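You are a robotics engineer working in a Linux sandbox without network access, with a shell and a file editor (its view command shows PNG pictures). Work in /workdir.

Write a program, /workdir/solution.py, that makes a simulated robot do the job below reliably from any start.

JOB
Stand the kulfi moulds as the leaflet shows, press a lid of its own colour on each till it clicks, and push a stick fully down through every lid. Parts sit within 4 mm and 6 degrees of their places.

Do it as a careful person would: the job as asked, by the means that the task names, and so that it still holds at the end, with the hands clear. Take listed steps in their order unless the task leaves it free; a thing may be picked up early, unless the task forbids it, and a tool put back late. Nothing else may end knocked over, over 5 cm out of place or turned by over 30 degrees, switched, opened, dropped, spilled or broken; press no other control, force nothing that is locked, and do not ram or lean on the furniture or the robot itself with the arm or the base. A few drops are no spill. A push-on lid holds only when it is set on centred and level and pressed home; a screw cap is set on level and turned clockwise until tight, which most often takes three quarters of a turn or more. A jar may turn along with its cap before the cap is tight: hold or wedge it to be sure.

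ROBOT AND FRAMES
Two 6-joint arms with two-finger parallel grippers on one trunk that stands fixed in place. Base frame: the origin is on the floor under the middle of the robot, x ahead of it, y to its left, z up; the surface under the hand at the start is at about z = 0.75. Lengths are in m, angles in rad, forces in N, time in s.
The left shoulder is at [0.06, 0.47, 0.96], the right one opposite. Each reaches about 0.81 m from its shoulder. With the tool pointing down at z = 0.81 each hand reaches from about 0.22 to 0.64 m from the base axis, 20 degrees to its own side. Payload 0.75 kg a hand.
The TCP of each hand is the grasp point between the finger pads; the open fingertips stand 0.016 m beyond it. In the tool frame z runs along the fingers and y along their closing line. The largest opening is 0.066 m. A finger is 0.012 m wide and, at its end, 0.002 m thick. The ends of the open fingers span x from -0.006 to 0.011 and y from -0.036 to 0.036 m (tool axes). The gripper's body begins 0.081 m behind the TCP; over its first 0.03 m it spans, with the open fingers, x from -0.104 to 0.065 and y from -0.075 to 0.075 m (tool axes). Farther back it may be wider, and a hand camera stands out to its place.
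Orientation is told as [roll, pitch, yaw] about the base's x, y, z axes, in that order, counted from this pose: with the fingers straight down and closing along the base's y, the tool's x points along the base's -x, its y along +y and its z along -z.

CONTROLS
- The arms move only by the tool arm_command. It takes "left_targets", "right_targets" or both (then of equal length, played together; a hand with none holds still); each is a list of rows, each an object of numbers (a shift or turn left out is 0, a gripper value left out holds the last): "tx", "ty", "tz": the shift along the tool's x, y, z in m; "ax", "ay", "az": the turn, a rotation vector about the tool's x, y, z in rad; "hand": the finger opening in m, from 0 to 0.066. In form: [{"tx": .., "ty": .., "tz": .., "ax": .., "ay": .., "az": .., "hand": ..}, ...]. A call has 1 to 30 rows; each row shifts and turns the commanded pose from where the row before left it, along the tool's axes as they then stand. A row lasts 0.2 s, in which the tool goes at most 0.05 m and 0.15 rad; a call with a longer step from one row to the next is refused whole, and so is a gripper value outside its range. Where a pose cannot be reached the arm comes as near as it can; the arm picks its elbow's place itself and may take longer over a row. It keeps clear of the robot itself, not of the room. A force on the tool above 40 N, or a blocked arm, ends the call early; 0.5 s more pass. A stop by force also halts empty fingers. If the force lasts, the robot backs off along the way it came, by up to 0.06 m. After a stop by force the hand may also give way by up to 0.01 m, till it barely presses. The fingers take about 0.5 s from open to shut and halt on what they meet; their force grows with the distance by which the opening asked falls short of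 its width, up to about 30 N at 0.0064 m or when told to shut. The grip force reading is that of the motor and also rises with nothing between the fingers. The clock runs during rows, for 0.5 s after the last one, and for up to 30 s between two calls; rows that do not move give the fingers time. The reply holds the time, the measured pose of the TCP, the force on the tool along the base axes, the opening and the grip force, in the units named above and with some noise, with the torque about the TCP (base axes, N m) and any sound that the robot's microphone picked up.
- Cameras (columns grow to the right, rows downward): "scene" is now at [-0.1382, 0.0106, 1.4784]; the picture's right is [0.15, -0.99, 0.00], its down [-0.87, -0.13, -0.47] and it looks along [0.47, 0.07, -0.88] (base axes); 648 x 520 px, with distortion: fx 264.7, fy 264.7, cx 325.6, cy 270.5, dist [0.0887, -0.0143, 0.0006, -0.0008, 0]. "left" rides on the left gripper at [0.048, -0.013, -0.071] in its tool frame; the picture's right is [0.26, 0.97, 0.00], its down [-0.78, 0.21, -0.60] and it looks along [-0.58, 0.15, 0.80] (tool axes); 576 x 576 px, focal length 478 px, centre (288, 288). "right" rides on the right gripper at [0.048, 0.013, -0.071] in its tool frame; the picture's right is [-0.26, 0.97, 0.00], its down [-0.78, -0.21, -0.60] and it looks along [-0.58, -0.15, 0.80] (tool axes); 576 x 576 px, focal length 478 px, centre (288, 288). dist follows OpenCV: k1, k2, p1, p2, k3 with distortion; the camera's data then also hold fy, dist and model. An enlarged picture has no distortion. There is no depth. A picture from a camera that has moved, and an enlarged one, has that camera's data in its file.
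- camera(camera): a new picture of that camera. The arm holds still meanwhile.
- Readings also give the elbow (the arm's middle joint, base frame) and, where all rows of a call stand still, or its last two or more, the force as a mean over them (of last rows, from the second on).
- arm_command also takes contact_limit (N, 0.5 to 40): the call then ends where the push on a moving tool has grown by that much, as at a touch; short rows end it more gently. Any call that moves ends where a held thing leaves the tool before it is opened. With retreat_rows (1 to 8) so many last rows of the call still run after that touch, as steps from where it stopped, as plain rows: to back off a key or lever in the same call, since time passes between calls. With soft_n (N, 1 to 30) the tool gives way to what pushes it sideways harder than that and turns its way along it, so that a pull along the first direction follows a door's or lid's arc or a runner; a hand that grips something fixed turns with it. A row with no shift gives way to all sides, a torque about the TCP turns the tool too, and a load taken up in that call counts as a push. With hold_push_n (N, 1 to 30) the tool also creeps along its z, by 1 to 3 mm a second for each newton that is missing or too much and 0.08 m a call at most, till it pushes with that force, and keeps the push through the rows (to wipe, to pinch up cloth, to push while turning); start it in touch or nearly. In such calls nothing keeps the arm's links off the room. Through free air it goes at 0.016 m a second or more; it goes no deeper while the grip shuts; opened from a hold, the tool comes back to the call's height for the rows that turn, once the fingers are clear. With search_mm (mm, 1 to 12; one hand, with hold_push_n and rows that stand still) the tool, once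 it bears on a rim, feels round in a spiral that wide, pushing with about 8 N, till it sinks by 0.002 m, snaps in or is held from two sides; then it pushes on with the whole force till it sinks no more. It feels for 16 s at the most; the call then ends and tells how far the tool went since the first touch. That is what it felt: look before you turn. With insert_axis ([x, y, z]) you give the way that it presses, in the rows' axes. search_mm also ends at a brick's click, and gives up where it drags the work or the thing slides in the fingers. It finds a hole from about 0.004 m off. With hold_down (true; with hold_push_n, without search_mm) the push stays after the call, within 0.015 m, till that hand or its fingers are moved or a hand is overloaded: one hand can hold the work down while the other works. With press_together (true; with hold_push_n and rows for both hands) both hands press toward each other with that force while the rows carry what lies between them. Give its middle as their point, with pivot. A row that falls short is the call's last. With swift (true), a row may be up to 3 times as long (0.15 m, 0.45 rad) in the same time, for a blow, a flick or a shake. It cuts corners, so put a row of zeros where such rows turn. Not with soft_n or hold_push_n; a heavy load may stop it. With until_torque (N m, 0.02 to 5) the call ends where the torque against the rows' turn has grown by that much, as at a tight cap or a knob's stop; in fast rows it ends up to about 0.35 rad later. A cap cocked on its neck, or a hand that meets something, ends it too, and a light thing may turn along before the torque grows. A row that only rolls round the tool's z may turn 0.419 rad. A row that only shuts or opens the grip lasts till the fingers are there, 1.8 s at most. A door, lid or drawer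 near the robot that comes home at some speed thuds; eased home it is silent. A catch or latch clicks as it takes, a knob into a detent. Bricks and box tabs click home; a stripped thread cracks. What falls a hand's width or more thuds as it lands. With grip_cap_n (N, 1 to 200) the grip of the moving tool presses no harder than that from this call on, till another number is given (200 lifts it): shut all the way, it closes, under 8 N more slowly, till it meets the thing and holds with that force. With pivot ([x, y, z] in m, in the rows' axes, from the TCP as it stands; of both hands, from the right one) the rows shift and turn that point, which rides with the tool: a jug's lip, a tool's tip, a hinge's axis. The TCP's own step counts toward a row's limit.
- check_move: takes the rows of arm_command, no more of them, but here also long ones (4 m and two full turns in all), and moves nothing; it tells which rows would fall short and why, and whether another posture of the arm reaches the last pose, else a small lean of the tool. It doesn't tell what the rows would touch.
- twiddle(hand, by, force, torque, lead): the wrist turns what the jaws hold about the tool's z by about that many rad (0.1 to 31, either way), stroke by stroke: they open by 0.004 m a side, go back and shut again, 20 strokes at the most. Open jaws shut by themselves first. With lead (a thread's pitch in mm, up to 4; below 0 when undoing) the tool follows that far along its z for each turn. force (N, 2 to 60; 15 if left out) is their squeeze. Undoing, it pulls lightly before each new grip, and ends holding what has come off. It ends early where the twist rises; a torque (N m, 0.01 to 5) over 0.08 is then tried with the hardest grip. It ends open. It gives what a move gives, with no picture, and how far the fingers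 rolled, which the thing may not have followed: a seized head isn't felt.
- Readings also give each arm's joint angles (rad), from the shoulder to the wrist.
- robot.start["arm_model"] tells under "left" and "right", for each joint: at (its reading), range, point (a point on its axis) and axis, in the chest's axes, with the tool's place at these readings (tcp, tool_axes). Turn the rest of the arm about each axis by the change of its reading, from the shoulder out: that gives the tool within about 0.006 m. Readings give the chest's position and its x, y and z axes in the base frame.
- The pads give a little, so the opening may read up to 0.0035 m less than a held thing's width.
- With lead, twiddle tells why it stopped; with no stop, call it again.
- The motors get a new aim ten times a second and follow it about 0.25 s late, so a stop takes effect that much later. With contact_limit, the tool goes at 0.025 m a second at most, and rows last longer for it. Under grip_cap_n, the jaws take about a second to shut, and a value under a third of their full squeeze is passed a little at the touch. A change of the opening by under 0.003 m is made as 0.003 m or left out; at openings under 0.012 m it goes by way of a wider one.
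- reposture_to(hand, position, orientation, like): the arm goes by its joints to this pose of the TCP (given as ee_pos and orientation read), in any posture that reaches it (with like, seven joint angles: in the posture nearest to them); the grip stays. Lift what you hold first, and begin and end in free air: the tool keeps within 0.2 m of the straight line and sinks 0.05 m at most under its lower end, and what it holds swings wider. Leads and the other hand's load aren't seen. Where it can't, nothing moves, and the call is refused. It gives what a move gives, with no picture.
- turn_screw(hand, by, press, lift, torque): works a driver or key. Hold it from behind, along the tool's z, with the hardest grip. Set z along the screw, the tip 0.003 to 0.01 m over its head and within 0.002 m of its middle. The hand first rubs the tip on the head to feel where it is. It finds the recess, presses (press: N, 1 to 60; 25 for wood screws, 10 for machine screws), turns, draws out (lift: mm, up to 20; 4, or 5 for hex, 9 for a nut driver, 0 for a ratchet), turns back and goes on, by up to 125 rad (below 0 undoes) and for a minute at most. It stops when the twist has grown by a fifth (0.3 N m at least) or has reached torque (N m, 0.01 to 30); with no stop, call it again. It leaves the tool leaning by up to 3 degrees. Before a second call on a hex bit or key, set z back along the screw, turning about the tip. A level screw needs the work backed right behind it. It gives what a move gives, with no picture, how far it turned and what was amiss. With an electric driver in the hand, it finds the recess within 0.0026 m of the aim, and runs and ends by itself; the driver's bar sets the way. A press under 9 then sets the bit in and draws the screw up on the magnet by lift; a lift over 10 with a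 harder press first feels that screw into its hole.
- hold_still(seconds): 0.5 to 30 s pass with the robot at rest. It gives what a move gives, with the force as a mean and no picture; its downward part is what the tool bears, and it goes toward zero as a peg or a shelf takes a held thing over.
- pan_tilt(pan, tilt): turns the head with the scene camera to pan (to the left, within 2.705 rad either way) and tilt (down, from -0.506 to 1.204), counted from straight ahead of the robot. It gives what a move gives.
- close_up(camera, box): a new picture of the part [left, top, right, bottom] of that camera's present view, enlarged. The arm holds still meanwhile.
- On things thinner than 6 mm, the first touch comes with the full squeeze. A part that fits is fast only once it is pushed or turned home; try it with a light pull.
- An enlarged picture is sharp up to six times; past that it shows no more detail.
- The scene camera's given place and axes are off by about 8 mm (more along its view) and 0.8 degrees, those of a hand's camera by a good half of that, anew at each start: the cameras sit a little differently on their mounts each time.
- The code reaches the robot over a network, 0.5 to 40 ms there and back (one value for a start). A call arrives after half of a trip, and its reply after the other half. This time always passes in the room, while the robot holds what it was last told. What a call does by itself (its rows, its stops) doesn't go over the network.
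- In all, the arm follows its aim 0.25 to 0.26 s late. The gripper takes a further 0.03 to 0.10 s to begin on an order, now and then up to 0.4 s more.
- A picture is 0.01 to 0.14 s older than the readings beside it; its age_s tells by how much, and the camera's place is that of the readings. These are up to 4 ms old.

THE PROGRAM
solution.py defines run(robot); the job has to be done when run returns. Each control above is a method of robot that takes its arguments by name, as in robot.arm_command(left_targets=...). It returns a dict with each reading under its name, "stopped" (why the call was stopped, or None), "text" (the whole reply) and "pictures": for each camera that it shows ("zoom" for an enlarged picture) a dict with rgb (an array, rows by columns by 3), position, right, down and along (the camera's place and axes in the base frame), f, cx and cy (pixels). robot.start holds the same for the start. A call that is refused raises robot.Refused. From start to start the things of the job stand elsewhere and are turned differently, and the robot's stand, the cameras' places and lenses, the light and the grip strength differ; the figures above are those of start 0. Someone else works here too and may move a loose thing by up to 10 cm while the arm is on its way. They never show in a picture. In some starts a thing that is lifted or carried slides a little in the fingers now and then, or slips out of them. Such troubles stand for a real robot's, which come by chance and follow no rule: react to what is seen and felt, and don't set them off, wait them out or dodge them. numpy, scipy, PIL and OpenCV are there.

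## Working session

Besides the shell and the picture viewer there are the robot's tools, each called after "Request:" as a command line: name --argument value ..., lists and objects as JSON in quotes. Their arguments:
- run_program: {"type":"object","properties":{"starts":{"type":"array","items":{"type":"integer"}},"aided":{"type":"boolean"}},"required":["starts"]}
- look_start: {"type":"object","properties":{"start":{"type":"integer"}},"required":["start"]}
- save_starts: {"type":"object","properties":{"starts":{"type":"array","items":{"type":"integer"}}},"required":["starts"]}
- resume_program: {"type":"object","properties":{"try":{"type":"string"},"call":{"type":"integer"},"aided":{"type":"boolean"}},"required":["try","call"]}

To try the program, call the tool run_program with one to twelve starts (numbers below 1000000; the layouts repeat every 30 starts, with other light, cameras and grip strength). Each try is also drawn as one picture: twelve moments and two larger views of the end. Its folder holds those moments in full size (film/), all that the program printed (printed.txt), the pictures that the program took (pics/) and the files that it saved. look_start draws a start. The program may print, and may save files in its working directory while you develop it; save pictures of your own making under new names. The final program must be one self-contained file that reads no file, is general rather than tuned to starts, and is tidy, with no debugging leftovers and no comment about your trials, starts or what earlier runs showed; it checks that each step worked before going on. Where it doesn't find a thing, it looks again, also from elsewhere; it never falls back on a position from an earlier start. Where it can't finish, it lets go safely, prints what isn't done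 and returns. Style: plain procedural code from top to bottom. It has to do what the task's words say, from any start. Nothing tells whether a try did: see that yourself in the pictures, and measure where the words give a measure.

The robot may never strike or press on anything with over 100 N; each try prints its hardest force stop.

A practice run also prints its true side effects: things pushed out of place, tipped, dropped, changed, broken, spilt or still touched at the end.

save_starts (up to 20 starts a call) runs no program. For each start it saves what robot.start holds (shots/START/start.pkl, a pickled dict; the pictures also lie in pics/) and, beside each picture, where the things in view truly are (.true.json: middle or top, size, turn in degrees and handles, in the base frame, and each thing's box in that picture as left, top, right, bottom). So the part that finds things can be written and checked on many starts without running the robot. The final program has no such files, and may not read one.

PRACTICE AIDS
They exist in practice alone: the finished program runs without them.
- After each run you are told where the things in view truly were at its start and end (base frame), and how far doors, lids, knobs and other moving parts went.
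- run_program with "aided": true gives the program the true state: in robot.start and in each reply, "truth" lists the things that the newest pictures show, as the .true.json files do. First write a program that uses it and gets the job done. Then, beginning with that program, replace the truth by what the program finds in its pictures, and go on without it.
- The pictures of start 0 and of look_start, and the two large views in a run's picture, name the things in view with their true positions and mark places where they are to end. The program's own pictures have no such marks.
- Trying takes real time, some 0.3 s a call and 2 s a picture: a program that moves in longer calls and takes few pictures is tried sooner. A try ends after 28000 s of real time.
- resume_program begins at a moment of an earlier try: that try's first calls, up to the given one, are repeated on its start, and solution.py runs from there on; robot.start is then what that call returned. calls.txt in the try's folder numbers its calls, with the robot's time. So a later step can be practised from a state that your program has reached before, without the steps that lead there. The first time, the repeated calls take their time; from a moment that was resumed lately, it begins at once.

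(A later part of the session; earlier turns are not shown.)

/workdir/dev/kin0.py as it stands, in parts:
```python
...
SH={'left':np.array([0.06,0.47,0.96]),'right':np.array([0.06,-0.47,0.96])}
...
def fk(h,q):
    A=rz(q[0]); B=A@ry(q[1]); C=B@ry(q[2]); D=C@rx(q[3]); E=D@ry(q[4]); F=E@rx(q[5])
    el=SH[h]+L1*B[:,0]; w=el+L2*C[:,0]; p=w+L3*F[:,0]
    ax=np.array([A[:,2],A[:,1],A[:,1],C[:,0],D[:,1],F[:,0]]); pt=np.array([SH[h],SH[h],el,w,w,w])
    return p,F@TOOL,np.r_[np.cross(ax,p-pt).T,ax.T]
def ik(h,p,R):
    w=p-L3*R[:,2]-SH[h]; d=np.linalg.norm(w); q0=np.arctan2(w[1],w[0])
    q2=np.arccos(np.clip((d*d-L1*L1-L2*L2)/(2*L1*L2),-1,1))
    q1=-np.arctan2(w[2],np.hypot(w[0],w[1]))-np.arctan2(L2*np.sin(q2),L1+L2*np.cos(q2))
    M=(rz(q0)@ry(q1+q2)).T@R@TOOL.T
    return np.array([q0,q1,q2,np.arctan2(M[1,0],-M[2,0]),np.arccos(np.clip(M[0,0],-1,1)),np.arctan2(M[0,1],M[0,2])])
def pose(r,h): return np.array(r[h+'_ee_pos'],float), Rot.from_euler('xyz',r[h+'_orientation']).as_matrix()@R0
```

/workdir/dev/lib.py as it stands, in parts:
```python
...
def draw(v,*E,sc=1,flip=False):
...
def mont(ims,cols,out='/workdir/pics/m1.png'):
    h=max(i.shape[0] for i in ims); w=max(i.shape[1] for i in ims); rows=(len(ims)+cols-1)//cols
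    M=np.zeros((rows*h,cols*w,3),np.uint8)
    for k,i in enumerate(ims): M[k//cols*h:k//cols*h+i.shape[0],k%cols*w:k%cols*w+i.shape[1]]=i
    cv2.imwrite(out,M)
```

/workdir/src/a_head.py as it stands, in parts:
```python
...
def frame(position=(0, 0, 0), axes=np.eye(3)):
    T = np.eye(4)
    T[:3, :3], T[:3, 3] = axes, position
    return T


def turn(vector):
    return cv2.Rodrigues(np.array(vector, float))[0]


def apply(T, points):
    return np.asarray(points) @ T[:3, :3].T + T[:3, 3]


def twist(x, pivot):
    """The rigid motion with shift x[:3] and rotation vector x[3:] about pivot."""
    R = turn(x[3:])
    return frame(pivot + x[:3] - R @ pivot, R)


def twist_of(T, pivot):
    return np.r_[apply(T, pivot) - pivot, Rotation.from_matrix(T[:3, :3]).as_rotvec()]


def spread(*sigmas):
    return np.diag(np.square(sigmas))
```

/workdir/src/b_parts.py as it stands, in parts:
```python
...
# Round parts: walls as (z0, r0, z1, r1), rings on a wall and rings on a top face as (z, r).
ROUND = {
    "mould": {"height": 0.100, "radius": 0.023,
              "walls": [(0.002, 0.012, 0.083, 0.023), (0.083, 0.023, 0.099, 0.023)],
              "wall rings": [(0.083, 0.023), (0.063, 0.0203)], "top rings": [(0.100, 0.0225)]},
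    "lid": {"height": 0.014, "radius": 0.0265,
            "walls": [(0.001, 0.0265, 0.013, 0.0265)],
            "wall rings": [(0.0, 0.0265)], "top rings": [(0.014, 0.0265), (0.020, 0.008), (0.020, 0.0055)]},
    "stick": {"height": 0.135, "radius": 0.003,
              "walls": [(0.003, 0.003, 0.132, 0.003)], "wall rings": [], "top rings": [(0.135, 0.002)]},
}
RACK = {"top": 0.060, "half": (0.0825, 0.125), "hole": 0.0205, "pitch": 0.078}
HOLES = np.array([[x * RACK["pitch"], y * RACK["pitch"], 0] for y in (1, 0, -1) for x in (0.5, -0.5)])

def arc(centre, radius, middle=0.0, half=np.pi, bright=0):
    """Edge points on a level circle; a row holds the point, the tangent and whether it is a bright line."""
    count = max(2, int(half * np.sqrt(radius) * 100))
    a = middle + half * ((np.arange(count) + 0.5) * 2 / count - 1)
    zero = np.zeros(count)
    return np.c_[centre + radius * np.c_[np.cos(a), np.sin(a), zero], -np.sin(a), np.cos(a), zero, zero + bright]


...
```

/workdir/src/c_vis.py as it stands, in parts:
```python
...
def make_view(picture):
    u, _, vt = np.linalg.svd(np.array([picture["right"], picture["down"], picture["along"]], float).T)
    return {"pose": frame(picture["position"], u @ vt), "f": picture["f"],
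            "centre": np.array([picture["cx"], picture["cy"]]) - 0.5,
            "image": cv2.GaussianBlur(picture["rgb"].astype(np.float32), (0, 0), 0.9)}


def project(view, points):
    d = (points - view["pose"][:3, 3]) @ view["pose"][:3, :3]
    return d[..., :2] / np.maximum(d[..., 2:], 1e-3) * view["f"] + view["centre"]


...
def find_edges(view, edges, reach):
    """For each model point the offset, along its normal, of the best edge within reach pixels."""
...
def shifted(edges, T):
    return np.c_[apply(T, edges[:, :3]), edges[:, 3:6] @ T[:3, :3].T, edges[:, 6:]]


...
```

```bash
cd /workdir/dev; cat > t3.py <<'E'
from lib import *
from scipy.optimize import least_squares
R0=np.diag([-1.,1.,-1.])
def rpose(r,h): return frame(r[h+'_ee_pos'],Rotation.from_euler('xyz',r[h+'_orientation']).as_matrix()@R0)
S=[];X={'left':[],'right':[]}
for s in (3,13,17):
  st,log=pickle.load(open(f'/workdir/runs/011_start{s}/log.pkl','rb'))
  for hh in ('left','right'):
    vs=[]
    for h,r,pic in log[:14]:
      if h!=hh: continue
      v=make_view(pic); v['pose']=np.linalg.inv(rpose(r,h))@v['pose']; X[h].append(v['pose']); w=r[h+'_gripper_width']
      if w>0.03: vs.append((v,w))
    S.append(vs[:3])
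for h in X: print(h,np.mean(X[h],0)[:3],np.std(X[h],0).max())
def model(p,w):
    A=np.array([p[0],p[1],16]);B=p[2:5];A2=np.r_[p[5:7],0];B2=np.r_[p[7:9],-14];E=[]
    for sg in (1,-1):
        f=lambda P:(np.array(P)+[0,w*500,0])*[1,sg,1]*MM
        for a,b,n in ((A,B,8),(A,A2,12),(B,B2,16)):
            sh=(np.arange(n)[:,None]+1)/(n+1); d=f(b)-f(a); E.append(np.c_[f(a)+sh*d,np.tile(d/np.linalg.norm(d),(n,1)),np.zeros(n)])
    return np.concatenate(E)
p=np.array([7,1,-3,0,16,12,6,-12,3.]); xs=np.zeros((len(S),6)); piv=np.array([.048,0,-.071])
for k,vs in enumerate(S):
    v,w=vs[0]; M,C,q=fit(v,lambda M:shifted(model(p,w),M),piv,spread(.005,.005,.005,.007,.007,.007)); xs[k]=twist_of(M,piv)
for reach in (14,12,10,8,5,3,2):
    obs=[]
    for k,vs in enumerate(S):
        for v,w in vs:
            e=shifted(model(p,w),twist(xs[k],piv)); o,s,a=find_edges(v,e,reach); obs.append((k,v,w,project(v,e[:,:3])+o[:,None]*a,a,s))
    def res(z):
        x=z[9:].reshape(-1,6)
        return np.concatenate([((project(v,apply(twist(x[k],piv),model(z[:9],w)[:,:3]))-u)*a).sum(1)*s for k,v,w,u,a,s in obs]+[(x/[.005,.005,.005,.007,.007,.007]).ravel()*.5,(z[:9]-[7,1,-3,0,16,12,6,-12,3.])/10])
    sol=least_squares(res,np.r_[p,xs.ravel()],loss='soft_l1',f_scale=.5,x_scale='jac',max_nfev=20); p=sol.x[:9]; xs=sol.x[9:].reshape(-1,6)
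print(p,np.median(np.abs(sol.fun))); print(np.round(xs*1000,1))
mont([draw(v,shifted(model(p,w),twist(xs[k],piv)))[60:330] for k in (0,3) for v,w in S[k][::2]],2)
# mean mount error over the saved starts
L=[]
for s in range(40):
  d=pickle.load(open(f'/workdir/shots/{s}/start.pkl','rb'))
  for h in X:
    v=make_view(d['pictures'][h]); v['pose']=np.mean(X[h],0)
    M,C,q=fit(v,lambda M:shifted(model(p,d[h+'_gripper_width']),M),piv,spread(.005,.005,.005,.007,.007,.007)); L.append(np.r_[twist_of(M,piv)*1000,q])
L=np.array(L); g=L[L[:,6]>.7]; print(len(g),g.mean(0),g.std(0),np.abs(g).max(0)); print(np.round(np.sort(L[:,6])[:25],2))
E
time python3 t3.py
```

```text
left [[ 0.2555 -0.7756 -0.5772  0.0483]
 [ 0.9668  0.2041  0.1537 -0.0126]
 [-0.0014 -0.5973  0.802  -0.0703]] 0.0011639069844480436
right [[-0.2556 -0.775  -0.578   0.0483]
 [ 0.9668 -0.2053 -0.1523  0.0124]
 [-0.0006 -0.5977  0.8017 -0.071 ]] 0.0010594312344431123
[  7.9924   0.2027  -2.1205  -0.0422  15.1704  10.9491   8.3903 -11.9112   2.6138] 0.22926673629864203
[[  1.5   2.9   6.4  -1.5   0.6   2.7]
 [ -7.   -3.2   3.5   5.1   1.5  -2.7]
 [  8.7  -3.1  -4.  -11.9   2.1  -2.8]
 [ -2.6  -0.7   4.1  10.9  -0.3  -3.3]
 [  0.7  -0.   -0.6   1.3  -2.3   9.7]
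 [  0.7  -1.8   3.2  -1.1  -0.5   0.4]]
80 [ 0.9309 -0.5     0.3338 -0.277   1.5087  0.67    0.9641] [3.867  3.0565 4.4985 2.6952 0.8875 4.1133 0.0326] [11.0866  8.0637 10.844   6.5414  3.2207 10.6173  1.    ]
[0.86 0.88 0.89 0.9  0.9  0.9  0.92 0.92 0.92 0.92 0.92 0.92 0.93 0.93 0.93 0.93 0.93 0.93 0.93 0.94 0.94 0.96 0.96 0.96 0.96]
real	0m23.074s
user	0m24.427s
sys	0m1.606s
```

View /workdir/pics/m1.png

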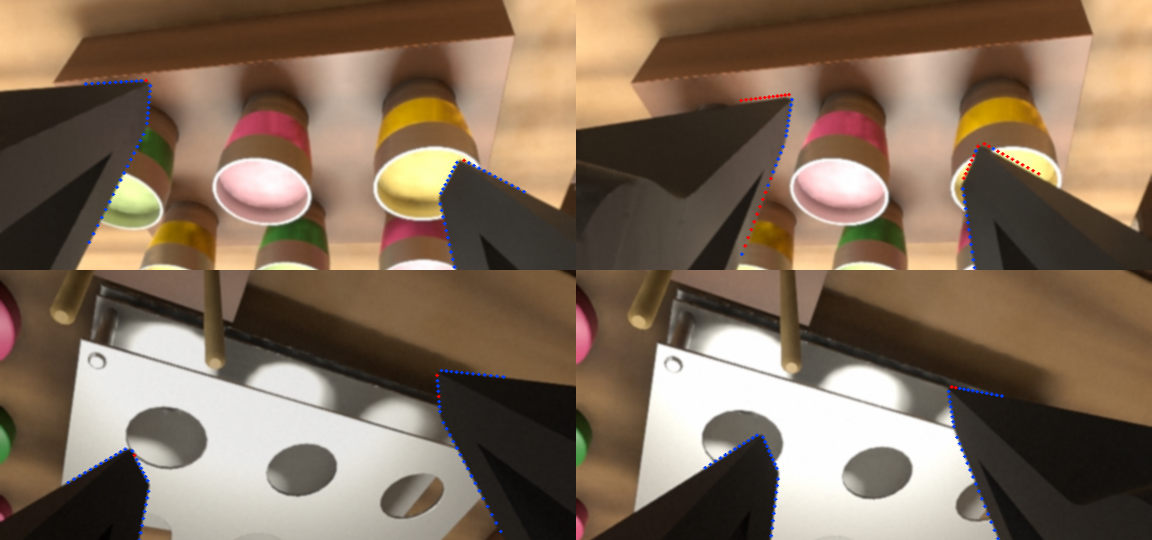

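```bash
cd /workdir/dev; sed -i "s|v=make_view(pic); v\['pose'\]=np.linalg.inv(rpose(r,h))@v\['pose'\]; X|v=make_view(pic); d=pickle.load(open(f'/workdir/shots/{s}/start.pkl','rb')); v['pose']=np.linalg.inv(rpose(d,h))@make_view(d['pictures'][h])['pose']; X|" t3.py; sed -i "s|v\['pose'\]=np.mean(X\[h\],0)|v['pose']=np.linalg.inv(rpose(d,h))@v['pose']; X[h].append(v['pose'])|" t3.py; echo "print([(np.mean(X[h],0)[:3,3],np.std(X[h],0).max()) for h in X], d['pictures']['left']['f'])" >> t3.py; python3 t3.py | tail -12; sed -n 1,200p ../runs/007_start3/solution.py | sed -n '/^def run/,$p'
```

```text
 [ 0.9666 -0.2064 -0.1519  0.0123]
 [-0.0014 -0.597   0.8022 -0.071 ]] 0.0009907676029769507
[  7.825    0.2389  -2.267   -0.0202  15.1843  10.7752   8.4257 -12.3306   2.742 ] 0.1373466439196132
[[ 1.5  3.8  6.4  5.3 -0.8  5.4]
 [-6.7 -3.7  3.8  2.6 -0.3 -2.4]
 [ 8.4 -2.  -4.  -4.   4.7  1.2]
 [-2.7 -1.4  4.3  6.6  0.6 -5.1]
 [ 0.4 -0.2 -0.7 -0.7 -2.9  7.4]
 [ 0.2 -1.8  3.1 -3.  -0.   1.2]]
80 [ 0.9362 -0.4855  0.5103  0.0674  1.438   0.4681  0.9649] [3.8187 3.0677 4.4664 2.4172 0.9844 4.0004 0.0334] [10.4904  8.1671 10.6063  6.3844  3.511  10.2047  1.    ]
[0.85 0.88 0.89 0.89 0.9  0.9  0.9  0.9  0.92 0.93 0.93 0.93 0.93 0.93 0.93 0.94 0.94 0.94 0.94 0.94 0.94 0.94 0.94 0.96 0.96]
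[(array([ 0.048 , -0.0127, -0.0702]), np.float64(0.0011206297095012452)), (array([ 0.048 ,  0.0125, -0.071 ]), np.float64(0.0012281354093953405))] 478.4
def run(robot):
    log=[]
    H=['left','right']
    cmd={h:pose(robot.start,h) for h in H}
    def do(tag,rows,**kw):
        for h in H:
            p,R=cmd[h]
            for w in rows[h]:
                p=p+R@np.array([w.get(k,0) for k in ('tx','ty','tz')]); R=R@Rot.from_rotvec([w.get(k,0) for k in ('ax','ay','az')]).as_matrix()
            cmd[h]=(p,R)
        r=robot.arm_command(left_targets=rows['left'],right_targets=rows['right'],**kw)
        s=f"{tag:14s} {r['t']:6.1f}"
        for h in H:
            p,R=pose(r,h)
            e=(p-cmd[h][0])*1000; a=Rot.from_matrix(R@cmd[h][1].T).as_rotvec()*1000
            s+=' | '+' '.join(f'{v:6.1f}' for v in e)+' a '+' '.join(f'{v:4.0f}' for v in a)+' F '+' '.join(f'{v:5.1f}' for v in r[h+'_force'])
        print(s,r['stopped'] or '')
        log.append((tag,rows,dict(cmd),{k:v for k,v in r.items() if k!='pictures'}))
    tg={'left':np.array([0.42,0.22,1.0]),'right':np.array([0.42,-0.25,1.0])}
    t0=time.time()
    do('goto',{h:rows_to(*cmd[h],tg[h],R0,nmin=14) for h in H})
    def both(tag,rows,**kw): do(tag,{h:rows for h in H},**kw)
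    both('zero',[{}]); both('zero5',[{}]*5); both('zero',[{}])
    for ax in ['tx','ty','tz']:
        for i in range(2):
            for d in [0.02,-0.02]:
                both(f'{ax} {d}',[{ax:d}])
        both('zero',[{}])
        for d in [0.02,-0.02]:
            both(f'{ax} {d} slow',[{ax:d/10}]*10)
        for d in [0.002]*4+[-0.002]*4:
            both(f'{ax} {d}',[{ax:d}])
    print(time.time()-t0)
    pickle.dump(log,open('log.pkl','wb'))
```

```bash
cd /workdir/dev; cat > t4.py <<'E'
from kin0 import *
import pickle
for s in (3,4,12):
  log=pickle.load(open(f'/workdir/runs/007_start{s}/log.pkl','rb'))
  for h in ('left','right'):
    D=[];T=[]
    for tag,rows,cmd,r in log:
        q=ik(h,*pose(r,h)); qc=ik(h,*cmd[h]); J=fk(h,q)[2]
        D.append(qc-q); T.append(-J.T@np.r_[r[h+'_force'],r[h+'_ft_torque']])
    D=np.array(D);T=np.array(T)
    o=[]
    for j in range(6):
        a=np.polyfit(D[:,j],T[:,j],1); o.append(f'K{a[0]:6.1f} r{np.corrcoef(D[:,j],T[:,j])[0,1]:.2f} d{np.ptp(D[:,j])*500:4.1f} b{(D[:,j].max()+D[:,j].min())*500:5.1f}')
    print(s,h[0],'|'.join(o))
log=pickle.load(open(f'/workdir/runs/007_start3/log.pkl','rb')); h='right'; q0=None
for tag,rows,cmd,r in log[:34]:
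    q=ik(h,*pose(r,h)); qc=ik(h,*cmd[h])
    if q0 is not None: print(f'{tag:14s}',' '.join(f'{x:5.0f}' for x in (q-q0)[[0,1,2,4,5]]*1000),' off',' '.join(f'{x:5.1f}' for x in (qc-q)[[0,1,2,3,4,5]]*1000))
    q0=q
print(log[3][3]['text'])
E
python3 t4.py
```

```text
3 l K  43.3 r0.55 d 8.5 b -1.3|K -34.2 r-0.33 d15.6 b -3.8|K 255.6 r0.92 d16.9 b -3.1|K -30.9 r-0.09 d 1.2 b  4.5|K-316.8 r-0.66 d 6.3 b -1.1|K  20.4 r0.90 d 8.7 b  0.3
3 r K  48.2 r0.51 d 5.8 b  3.0|K -20.9 r-0.19 d17.3 b -3.3|K 283.1 r0.83 d18.5 b -3.3|K  39.6 r0.19 d 1.5 b -5.7|K-115.6 r-0.24 d 6.4 b  0.6|K  21.6 r0.89 d 7.2 b  8.0
4 l K  47.4 r0.61 d 6.6 b -0.1|K -25.2 r-0.24 d16.4 b -2.9|K 289.4 r0.87 d17.2 b -5.9|K  -5.7 r-0.03 d 1.5 b  2.9|K -59.1 r-0.12 d 7.8 b  1.6|K  15.7 r0.76 d12.2 b -3.9
4 r K  49.6 r0.55 d 8.6 b  3.3|K -18.1 r-0.15 d15.2 b  1.6|K 279.6 r0.84 d18.6 b -7.8|K -23.7 r-0.18 d 3.3 b-10.3|K-206.1 r-0.40 d 7.6 b  1.0|K  12.8 r0.74 d13.5 b  0.1
12 l K  42.9 r0.58 d 7.8 b -0.5|K -24.0 r-0.24 d14.2 b -4.4|K 274.7 r0.87 d13.4 b  1.3|K -89.2 r-0.42 d 1.9 b  5.4|K-231.0 r-0.44 d 6.0 b -3.8|K  20.4 r0.93 d 7.3 b -4.6
12 r K  53.1 r0.73 d 9.1 b  3.4|K -38.1 r-0.30 d14.5 b  0.3|K 293.7 r0.93 d16.2 b -6.0|K  11.5 r0.05 d 1.7 b -8.0|K-324.0 r-0.54 d 6.4 b  4.9|K  17.3 r0.92 d 9.0 b  8.9
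zero              -0     0    -0     1    -0  off  -0.4 -12.8  -0.6  -5.3   4.9   2.4
zero5             -0    -1     0     0    -0  off  -0.3 -12.3  -1.0  -5.2   4.8   2.5
zero              -0    -0     1    -0    -0  off  -0.2 -11.9  -1.6  -5.2   5.0   2.5
tx 0.02           18   -54    75   -22    13  off   7.4 -14.0   2.0  -4.8   4.4  15.2
tx -0.02         -17    32   -61    22   -12  off  -1.5  10.4 -16.0  -4.2   4.6   1.1
tx 0.02           19   -36    62   -19    13  off   5.7 -10.5   0.9  -5.4   1.2  13.6
tx -0.02         -22    32   -56    16   -17  off   1.9  14.0 -21.8  -6.4   7.0   4.8
zero              -0     2    -2     0    -0  off   1.9  11.9 -19.6  -6.4   6.8   4.8
tx 0.02 slow      21   -32    57   -16    18  off   6.5 -12.3   2.4  -5.9   0.7  12.5
tx -0.02 slow    -16    38   -68    21   -14  off  -2.7   6.4  -8.7  -6.4   1.5   1.1
tx 0.002          -1     0    -0     0    -1  off   0.4   0.4  -0.2  -6.4  -1.0   4.3
tx 0.002           1    -1     1    -2     1  off   2.3  -4.7   6.9  -5.4  -1.3   6.0
tx 0.002          -0    -1     9    -4    -0  off   4.9  -9.0   5.5  -6.6   0.4   8.8
tx 0.002           1    -1     9    -2     1  off   6.6 -13.9   4.3  -5.8   0.2  10.4
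tx -0.002          1     0    -0     0    -1  off   3.3  -8.4  -3.4  -5.8   2.4   9.1
tx -0.002          0    -0    -0     0     0  off   0.8  -2.7 -11.1  -5.8   4.4   6.6
tx -0.002         -0     1    -8     3    -0  off  -1.3   2.6 -11.0  -5.4   3.5   4.4
tx -0.002         -2     1   -12     6    -1  off  -1.8   7.0  -7.6  -6.4  -0.2   3.0
ty 0.02           35    36   -51    15    32  off   2.4   7.9  -9.5  -4.2   0.7  10.9
ty -0.02         -37    -8    28   -10   -29  off  -0.1 -20.6  15.3  -6.3  -4.9   0.8
ty 0.02           35    13   -36    15    26  off   4.7   2.9  -0.9  -4.7  -3.8  14.2
ty -0.02         -36   -16    42   -17   -27  off   1.0 -17.4  10.0  -6.3  -2.8   1.9
zero              -0    -1     2    -1    -2  off   1.0 -16.2   8.0  -6.3  -2.0   3.9
ty 0.02 slow      35    14   -38    15    32  off   5.7   6.8  -6.9  -4.2  -0.8  11.2
ty -0.02 slow    -32   -15    40   -15   -30  off  -2.1 -14.6   6.2  -6.3  -1.9   1.7
ty 0.002          -0    -0     1    -0    -0  off   2.0 -10.6   0.5  -6.3  -0.2   5.8
ty 0.002           0    -0     0     0     0  off   5.9  -6.7  -4.7  -6.3   1.1   9.7
ty 0.002           1     0    -0     0    -1  off   8.8  -3.1  -9.3  -6.3   2.2  14.7
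ty 0.002           6     0    -5     3     6  off   7.0   0.3  -9.9  -5.3   1.1  12.7
ty -0.002          0    -0    -0     0     0  off   3.1  -3.2  -4.5  -5.3  -0.8   8.8
ty -0.002         -1     0    -0    -2    -1  off  -0.3  -7.1   1.0  -6.5  -0.5   5.6
ty -0.002         -3    -1     1    -1    -1  off  -1.3 -10.0   4.8  -6.5  -1.4   2.6
ty -0.002         -3    -1     6    -3    -3  off  -2.3 -12.8   3.7  -5.8  -0.3   1.5
t: 6.3
left_ee_pos: [0.4163, 0.22, 1.0]
left_orientation: [-0.002, 0.007, 0.002]
left_force: [-7.6, 4.6, -2.7]
left_mean force: [-8.38, 4.47, -2.06]
left_ft_torque: [0.05, 0.09, 0.12]
left_gripper_width: 0.066
left_gripper_force: 0.0
left_joint angles: [0.609, 0.272, 0.0, 1.408, 0.005, 1.466, 0.609]
left_elbow: [0.173, 0.3911, 1.2329]
right_ee_pos: [0.4203, -0.2485, 0.9945]
right_orientation: [0.0, 0.01, 0.002]
right_force: [9.5, 6.2, 1.1]
right_mean force: [9.16, 6.39, 1.33]
right_ft_torque: [-0.06, 0.0, -0.13]
right_gripper_width: 0.066
right_gripper_force: 0.0
right_joint angles: [0.548, 0.236, 0.0, 1.48, 0.005, 1.435, 0.546]
right_elbow: [0.1691, -0.403, 1.238]
left joints allow a turn about the tool's z of: [3.665, -2.443]
right joints allow a turn about the tool's z of: [2.443, -3.491]
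chest position: [-0.0, 0.0, 0.9599]
chest axes: [[1.0, 0.0, 0.0], [0.0, 1.0, 0.0], [0.0, 0.0, 1.0]]
head pan, tilt: [-0.019, 0.761]
```

```bash
cd /workdir; python3 - <<'E'
import re
s=open('src/b_parts.py').read()
a=s.index('ROUND = {'); b=s.index('HOLES =')
s=s[:a]+'''ROUND = {
    "mould": {"height": 0.100, "radius": 0.023,
              "walls": [(0.001, 0.0111, 0.085, 0.023), (0.085, 0.023, 0.099, 0.023)],
              "wall rings": [(0.0833, 0.0228), (0.0634, 0.0201), (0.0, 0.011)], "top rings": [(0.100, 0.0224)]},
    "lid": {"height": 0.014, "radius": 0.0263,
            "walls": [(0.001, 0.0263, 0.013, 0.0263)],
            "wall rings": [(0.0, 0.0263)], "top rings": [(0.014, 0.0263), (0.020, 0.0081), (0.020, 0.0055)]},
    "stick": {"height": 0.135, "radius": 0.0028,
              "walls": [(0.003, 0.0027, 0.132, 0.0027)], "wall rings": [], "top rings": [(0.135, 0.0016)]},
}
RACK = {"top": 0.060, "half": (0.082, 0.125), "hole": 0.0206, "pitch": 0.078}
'''+s[b:]
open('src/b_parts.py','w').write(s)
E
cat > src/d_arm.py <<'E'

# ---------------------------------------------------------------- the arms

SHOULDERS = {"left": np.array([0.06, 0.47, 0.96]), "right": np.array([0.06, -0.47, 0.96])}
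LINKS = (0.30587, 0.300, 0.19975)
JOINT_AXES = np.eye(3)[[2, 1, 1, 0, 1, 0]]
JOINT_ZEROS = np.array([0, -1.3718, -0.199, 0, 0, 0])
STIFFNESS = np.array([43, 265, 227, 10.4, 37, 10.4])
FRICTION = np.array([4.5, 10, 8, 1.5, 2.5, 5.5]) * 1e-3
LEAST_BEND = 0.42
DOWN = np.diag([-1.0, 1.0, -1.0])
OPEN = 0.066
# How far the readings may be from the truth: joint offsets, a shift of the whole, and a part that varies with the pose.
READING_ERROR = np.array([0.01, 0.01, 0.015, 0.035, 0.03, 0.035] + [0.008] * 3 + [0.0025] * 3 + [0.015] * 3)


def kinematics(side, q):
    """The TCP's pose at joint angles q, and the Jacobian."""
    R, point, axes, points = np.eye(3), SHOULDERS[side], [], []
    for axis, angle, length in zip(JOINT_AXES, q, (0, LINKS[0], LINKS[1], 0, LINKS[2], 0)):
        axes.append(R @ axis)
        points.append(point)
        R = R @ turn(axis * angle)
        point = point + length * R[:, 0]
    return frame(point, R[:, ::-1] * [-1, 1, 1]), np.c_[np.cross(axes, point - np.array(points)), axes].T


def error_map(J):
    return np.c_[J, np.eye(6)[:, :3], np.eye(6)]


def true_pose(arm, q=None):
    pose, J = kinematics(arm["side"], arm["q"] if q is None else q)
    return twist(error_map(J) @ arm["error"], pose[:3, 3]) @ pose


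def pose_gap(target, pose):
    return twist_of(target @ np.linalg.inv(pose), pose[:3, 3])


def solve(arm, target, guess):
    """Joint angles that bring the TCP to target. Its turn about the vertical yields to spare the forearm's roll."""
    q, weights = guess.copy(), np.array([1e4, 1e4, 1e4, 1e3, 1e3, 10, 2])
    for _ in range(12):
        pose, J = kinematics(arm["side"], q)
        gap = pose_gap(target, twist(error_map(J) @ arm["error"], pose[:3, 3]) @ pose)
        A = np.r_[J, np.eye(6)[3:4]] * weights[:, None]
        step = np.linalg.solve(A.T @ A + np.eye(6), A.T @ (np.r_[gap, guess[3] - q[3]] * weights))
        q += step / max(1, np.abs(step).max() / 0.5)
        q[2] = max(q[2], LEAST_BEND - 0.1)
        if np.abs(step).max() < 2e-4:
            break
    return q


def posture(arm, target):
    """Joint angles for target with the elbow up and the forearm rolled little; None if it is out of easy reach."""
    wrist = target[:3, 3] - LINKS[2] * target[:3, 2] - SHOULDERS[arm["side"]]
    bend = np.arccos(np.clip((wrist @ wrist - LINKS[0] ** 2 - LINKS[1] ** 2) / (2 * LINKS[0] * LINKS[1]), -1, 1))
    if not LEAST_BEND - 0.1 < bend < 2.6:
        return None
    swing = np.arctan2(wrist[1], wrist[0])
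    lift = -np.arctan2(wrist[2], np.hypot(wrist[0], wrist[1])) - bend / 2
    rest = (turn(UP * swing) @ turn([0, lift + bend, 0])).T @ (target[:3, 2::-1] * [1, 1, -1])
    sign = -np.copysign(1, rest[2, 0])
    roll = np.arctan2(sign * rest[1, 0], -sign * rest[2, 0])
    spin = np.arctan2(sign * rest[0, 1], sign * rest[0, 2])
    if abs(roll) > 1.2 or abs(spin) > 2.6:
        return None
    q = solve(arm, target, np.array([swing, lift, bend, roll, sign * np.arccos(min(1, rest[0, 0])), spin]))
    return q if q[2] > LEAST_BEND and q[1] > -3.0 and abs(q[4]) < 2.0 else None


def read_pose(reply, side):
    return frame(reply[side + "_ee_pos"], Rotation.from_euler("xyz", reply[side + "_orientation"]).as_matrix() @ DOWN)


def take_pose(arm, pose):
    """Bring the arm's joint angles in line with a pose reading."""
    near, J = kinematics(arm["side"], arm["q"])
    A = J * np.array([5, 5, 5, 1, 1, 1])[:, None]
    arm["q"] = arm["q"] + np.linalg.solve(A.T @ A + 0.02 * np.eye(6), A.T @ (pose_gap(pose, near) * [5, 5, 5, 1, 1, 1]))


def take_reading(arm, reply):
    side = arm["side"]
    arm["q"] = np.delete(reply[side + "_joint angles"], 2) + JOINT_ZEROS
    take_pose(arm, read_pose(reply, side))
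    arm["opening"] = reply[side + "_gripper_width"]


def make_arm(robot, side):
    mount = np.linalg.inv(read_pose(robot.start, side)) @ make_view(robot.start["pictures"][side])["pose"]
    arm = {"side": side, "aim": read_pose(robot.start, side), "stated mount": mount, "mount": mount, "holds": None,
           "error": np.zeros(15), "error spread": spread(*READING_ERROR), "lean": np.zeros(6),
           "lag": np.c_[np.zeros(6), FRICTION], "lag spread": np.array([spread(0.005, f / 4) for f in FRICTION])}
    take_reading(arm, robot.start)
    arm["seen at"] = arm["q"]
    return arm


def learn_lag(arm, miss, distance):
    """Each joint rests at a bias plus or minus a friction band behind its aim; refine both from the miss."""
    for j in range(6):
        h = np.array([1, arm["lean"][j]])
        P = arm["lag spread"][j] + spread(FRICTION[j] * 0.08 + 0.01 * distance, FRICTION[j] * 0.02)
        gain = P @ h / (h @ P @ h + (0.001 + FRICTION[j] * 0.15) ** 2)
        arm["lag"][j] += gain * miss[j]
        arm["lag spread"][j] = P - np.outer(gain, h @ P)
    arm["lag"][:, 1] = np.clip(arm["lag"][:, 1], FRICTION / 3, FRICTION * 1.8)


def drive(robot, arm, path, free=True, push=None, **options):
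    """Send the joints along path. push gives, for each step, a downward force to be held at the TCP."""
    rows, before, start = [], arm["q"], arm["q"]
    for k, q in enumerate(path):
        load = kinematics(arm["side"], q)[1][2] * -push[k] / STIFFNESS if push is not None else 0
        arm["lean"] = np.clip(arm["lean"] + (q - before + load) / 0.001, -1, 1)
        aim = kinematics(arm["side"], q + arm["lag"][:, 0] + arm["lag"][:, 1] * arm["lean"] + load)[0]
        step = twist_of(np.linalg.inv(arm["aim"]) @ aim, np.zeros(3))
        parts = int(max(np.linalg.norm(step[:3]) / 0.048, np.linalg.norm(step[3:]) / 0.145)) + 1
        for n in range(parts):
            shift = turn(-step[3:] * n / parts) @ step[:3] / parts
            rows.append(dict(zip(("tx", "ty", "tz", "ax", "ay", "az"), np.r_[shift, step[3:] / parts].tolist())))
        arm["aim"], before = aim, q
    for first in range(0, len(rows), 30):
        reply = robot.arm_command(**{arm["side"] + "_targets": rows[first:first + 30]}, **options)
        take_reading(arm, reply)
        if reply["stopped"]:
            arm["aim"], arm["lean"] = read_pose(reply, arm["side"]), np.zeros(6)
            return reply
    if free:
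        learn_lag(arm, np.clip(path[-1] - arm["q"], -0.015, 0.015), np.abs(arm["q"] - start).max())
    return reply


def set_fingers(robot, arm, opening):
    reply = robot.arm_command(**{arm["side"] + "_targets": [{"hand": float(opening)}, {}]})
    take_reading(arm, reply)
    return reply


def between(arm, start, end, share):
    """A pose on the way from start to end that swings about the shoulder."""
    shoulder = SHOULDERS[arm["side"]]
    bearings = [np.arctan2(*(pose[:3, 3] - shoulder)[1::-1]) for pose in (start, end)]
    a, b = (twist(np.r_[0, 0, 0, -UP * bearing], shoulder) @ pose for bearing, pose in zip(bearings, (start, end)))
    pose = twist(pose_gap(b, a) * share, a[:3, 3]) @ a
    return twist(np.r_[0, 0, 0, UP * np.interp(share, (0, 1), bearings)], shoulder) @ pose


def leg(arm, first, last, pace):
    """Joint angles from first to last, easing in and out, with steps of about pace."""
    start, end = true_pose(arm, first), true_pose(arm, last)
    length = max(np.linalg.norm(end[:3, 3] - start[:3, 3]), 0.3 * np.abs(last - first)[3:].max())
    count = int(np.ceil(length / pace + 1.2 * min(length / pace, 2)))
    shares = (1 - np.cos(np.pi * np.arange(1, count) / max(count, 1))) / 2
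    return [solve(arm, between(arm, start, end, s), first + s * (last - first)) for s in shares] + [last]


def move(robot, arm, target, pace=0.012, **options):
    return drive(robot, arm, leg(arm, arm["q"], solve(arm, target, arm["q"]), pace), **options)


def miss_at(arm, target, point):
    return apply(true_pose(arm), point) - apply(target, point)


def settle(robot, arm, target, tolerance, point=(0, 0, 0)):
    """Move till the point (tool frame) is within tolerance of where it lies at target; height counts half."""
    for _ in range(7):
        if np.linalg.norm(miss_at(arm, target, point) * [1, 1, 0.5]) < tolerance \
                and np.linalg.norm(pose_gap(target, true_pose(arm))[3:5]) < DEG:
            return True
        if move(robot, arm, target)["stopped"]:
            return False
    return np.linalg.norm(miss_at(arm, target, point)) < 3 * tolerance

E
cat > src/e_room.py <<'E'

# ---------------------------------------------------------------- keeping clear of things

def finger_points(opening, side):
    """Points along the edges of one finger, in the tool frame."""
    sections = np.array([[16, -1.4, 8.7, 0, 2], [0, -6.6, 11.7, 1.5, 8.4], [-35, -20, 23, 5, 24], [-52, -28, 28, 6, 27]])
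    z = np.array([16, 8, 0, -12, -24, -35, -44, -52])
    low, high, inner, outer = (np.interp(-z, -sections[:, 0], sections[:, k]) for k in range(1, 5))
    points = np.concatenate([np.c_[x, y, z] for x in (low, high) for y in (inner, outer)]) * MM
    return (points + [0, opening / 2, 0]) * [1, side, 1]


def hand_points(arm, opening):
    """Points on the outside of the hand and of what it holds, in the tool frame."""
    camera = np.copysign(13, arm["mount"][1, 3])
    body = [(x, y, z) for x, z in ((20, -73), (-18, -73), (0, -73), (31, -95), (-38, -95)) for y in np.linspace(-76, 76, 13)]
    body += [(x, camera + y, z) for x, z in ((48, -69), (63, -76), (62, -88), (45, -92)) for y in (-11, 0, 11)]
    body += [(x, y, z) for x, z in ((25, -120), (25, -150), (25, -200), (-75, -95), (-112, -100)) for y in (-25, 0, 25)]
    return np.concatenate([finger_points(opening, 1), finger_points(opening, -1), np.array(body) * MM])


def held_points(kind, grip):
    walls = ROUND[kind]["walls"][0]
    return apply(grip, np.concatenate([arc(UP * z, np.interp(z, walls[::2], walls[1::2]))[::4, :3]
                                       for z in np.linspace(0, ROUND[kind]["height"], 4)]))


def obstacles(world, *apart):
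    """Upright prisms, as rows of x, y, yaw, half length, half width, corner radius and top."""
    rows = list(world["fixed"])
    for part in world["parts"]:
        T = part["pose"]
        if any(part is other for other in apart) or part.get("held"):
            continue
        if part["kind"] == "rack":
            rows.append([T[0, 3], T[1, 3], np.arctan2(T[1, 0], T[0, 0]), *RACK["half"], 0, T[2, 3] + RACK["top"]])
        else:
            shape = ROUND[part["kind"]]
            axis = T[:3, 2] * shape["top rings"][-1][0]
            middle = T[:3, 3] + axis / 2
            top = middle[2] + abs(axis[2]) / 2 + shape["radius"] * np.hypot(T[0, 2], T[1, 2])
            rows.append([*middle[:2], np.arctan2(axis[1], axis[0]), np.hypot(*axis[:2]) / 2, 0, shape["radius"], top])
    return np.array(rows)


def clearance(points, prisms):
    x, y, yaw, length, width, radius, top = prisms.T
    dx, dy = points[:, :1] - x, points[:, 1:2] - y
    along, across = np.abs(dx * np.cos(yaw) + dy * np.sin(yaw)) - length, np.abs(dy * np.cos(yaw) - dx * np.sin(yaw)) - width
    aside = np.hypot(np.maximum(along, 0), np.maximum(across, 0)) - radius
    return np.hypot(np.maximum(aside, 0), np.maximum(points[:, 2:] - top, 0)).min()


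def raised(pose, height):
    return frame(UP * height) @ pose


def within_reach(arm, pose):
    """The pose, drawn in toward the shoulder as far as the elbow needs."""
    wrist = pose[:3, 3] - LINKS[2] * pose[:3, 2] - SHOULDERS[arm["side"]]
    reach = np.sqrt(LINKS[0] ** 2 + LINKS[1] ** 2 + 2 * LINKS[0] * LINKS[1] * np.cos(LEAST_BEND + 0.08))
    excess = max(0, 1 - np.sqrt(max(reach ** 2 - wrist[2] ** 2, 0)) / np.hypot(wrist[0], wrist[1]))
    return frame(-excess * wrist * [1, 1, 0]) @ pose


def travel(robot, world, arm, goal):
    """Go to the joint angles goal: up, across at the lowest height that is clear of everything, and down."""
    points, prisms = hand_points(arm, arm["opening"]), obstacles(world)
    if arm["holds"]:
        points = np.r_[points, held_points(arm["holds"]["kind"], arm["grip"])]
    start, end = true_pose(arm), true_pose(arm, goal)
    margin = 0.02 + 2 * np.sqrt(arm["error spread"][8, 8])
    for height in min(start[2, 3], end[2, 3]) + np.arange(0, 0.4, 0.015):
        ends = [solve(arm, within_reach(arm, raised(pose, height - pose[2, 3])), q) if height > pose[2, 3] else q
                for pose, q in ((start, arm["q"]), (end, goal))]
        poses = [true_pose(arm, q) for q in ends]
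        if all(clearance(apply(between(arm, *poses, s), points), prisms) > margin for s in np.linspace(0, 1, 25)):
            break
    path = leg(arm, arm["q"], ends[0], 0.02) + leg(arm, *ends, 0.03) + leg(arm, ends[1], goal, 0.018)
    return not drive(robot, arm, path)["stopped"]

E
cat > dev/t5.py <<'E'
from lib import *
class Rb: pass
for s in (0,5,9):
  rb=Rb(); rb.start=pickle.load(open(f'/workdir/shots/{s}/start.pkl','rb'))
  for h in SHOULDERS:
    a=make_arm(rb,h); q=np.delete(rb.start[h+'_joint angles'],2)+JOINT_ZEROS
    print(np.round((a['q']-q)*1000,1),np.round(pose_gap(true_pose(a),a['aim'])*1000,2),np.round((posture(a,a['aim'])-a['q'])*1000,1))
t=time.time(); 
for i in range(100): posture(a,a['aim'])
print((time.time()-t)*10,'ms')
E
cd dev; python3 t5.py
```

```text
[-634.4 -263.3  296.3  -17.4  -29.4 -619.2] [-70.54  44.34  -9.77 -15.18   9.29 -11.49] [ -78.5  259.5 -293.1   15.4   28.7  -91.6]Traceback (most recent call last):
  File "/workdir/dev/t5.py", line 7, in <module>
    print(np.round((a['q']-q)*1000,1),np.round(pose_gap(true_pose(a),a['aim'])*1000,2),np.round((posture(a,a['aim'])-a['q'])*1000,1))
                                                                                                 ~~~~~~~~~~~~~~~~~~~^~~~~~~
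TypeError: unsupported operand type(s) for -: 'NoneType' and 'float'
```

```bash
cd /workdir/dev; cat > t5b.py <<'E'
from kin0 import *
import pickle
D=[]
for s in range(40):
  d=pickle.load(open(f'/workdir/shots/{s}/start.pkl','rb'))
  for h in SH: D.append(ik(h,*pose(d,h))-np.delete(d[h+'_joint angles'],2))
D=np.array(D); print(D[:4]); print(D[0::2].mean(0),D[0::2].std(0)); print(D[1::2].mean(0),D[1::2].std(0)); print(d['left_joint angles'],ik('left',*pose(d,'left')))
E
python3 t5b.py
```

```text
[[-0.7129 -1.3756 -0.1953 -0.0021 -0.0011 -0.7108]
 [ 0.0002 -1.374  -0.1986  0.0004  0.0016  0.0001]
 [-1.8779 -1.3752 -0.1961  0.     -0.0003 -1.8678]
 [-0.0005 -1.376  -0.194  -0.0017 -0.0022 -0.0006]]
[-1.284  -1.3753 -0.1948 -0.0009 -0.0011 -1.2783] [0.929  0.0007 0.001  0.0019 0.001  0.9257]
[ 0.0001 -1.3752 -0.1955 -0.0006 -0.0008  0.001 ] [0.0007 0.0009 0.0012 0.001  0.001  0.001 ]
[0.916, 0.358, 0.0, 1.127, 0.0, 1.677, 0.915] [-0.9167 -1.0177  0.9341 -0.0007  1.6763 -0.9146]
```

```bash
cd /workdir; python3 - <<'E'
s=open('src/d_arm.py').read()
s=s.replace('JOINT_ZEROS = np.array([0, -1.3718, -0.199, 0, 0, 0])','JOINT_ZEROS = np.array([0, -1.3752, -0.195, 0, 0, 0])\nJOINT_SIGNS = {"left": np.array([-1, 1, 1, -1, 1, -1]), "right": np.ones(6)}')
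s=s.replace('np.delete(reply[side + "_joint angles"], 2) + JOINT_ZEROS','np.delete(reply[side + "_joint angles"], 2) * JOINT_SIGNS[side] + JOINT_ZEROS')
open('src/d_arm.py','w').write(s)
E
cd dev; sed -i "s|,2)+JOINT_ZEROS|,2)*JOINT_SIGNS[h]+JOINT_ZEROS|" t5.py; cat >> t5.py <<'E'
st,log=pickle.load(open(f'/workdir/runs/011_start3/log.pkl','rb'))
for h,r,pic in log[14:21]:
    a=make_arm(rb,h); take_reading(a,r); q=np.delete(r[h+'_joint angles'],2)*JOINT_SIGNS[h]+JOINT_ZEROS; p=posture(a,read_pose(r,h))
    print(h,np.round(q,2),np.round((a['q']-q)*1000,1),np.round(pose_gap(true_pose(a),read_pose(r,h))*1000,1),p if p is None else np.round((p-q)*1000))
E
python3 t5.py
```

```text
[-0.8 -0.4 -0.7  1.8 -0.7 -2.7] [ 0.    0.01  0.   -0.08  0.03 -0.05] [-0.1 -0.   0.   0.1 -0.  -0.1]Traceback (most recent call last):
  File "/workdir/dev/t5.py", line 7, in <module>
    print(np.round((a['q']-q)*1000,1),np.round(pose_gap(true_pose(a),a['aim'])*1000,2),np.round((posture(a,a['aim'])-a['q'])*1000,1))
                                                                                                 ~~~~~~~~~~~~~~~~~~~^~~~~~~
TypeError: unsupported operand type(s) for -: 'NoneType' and 'float'
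```

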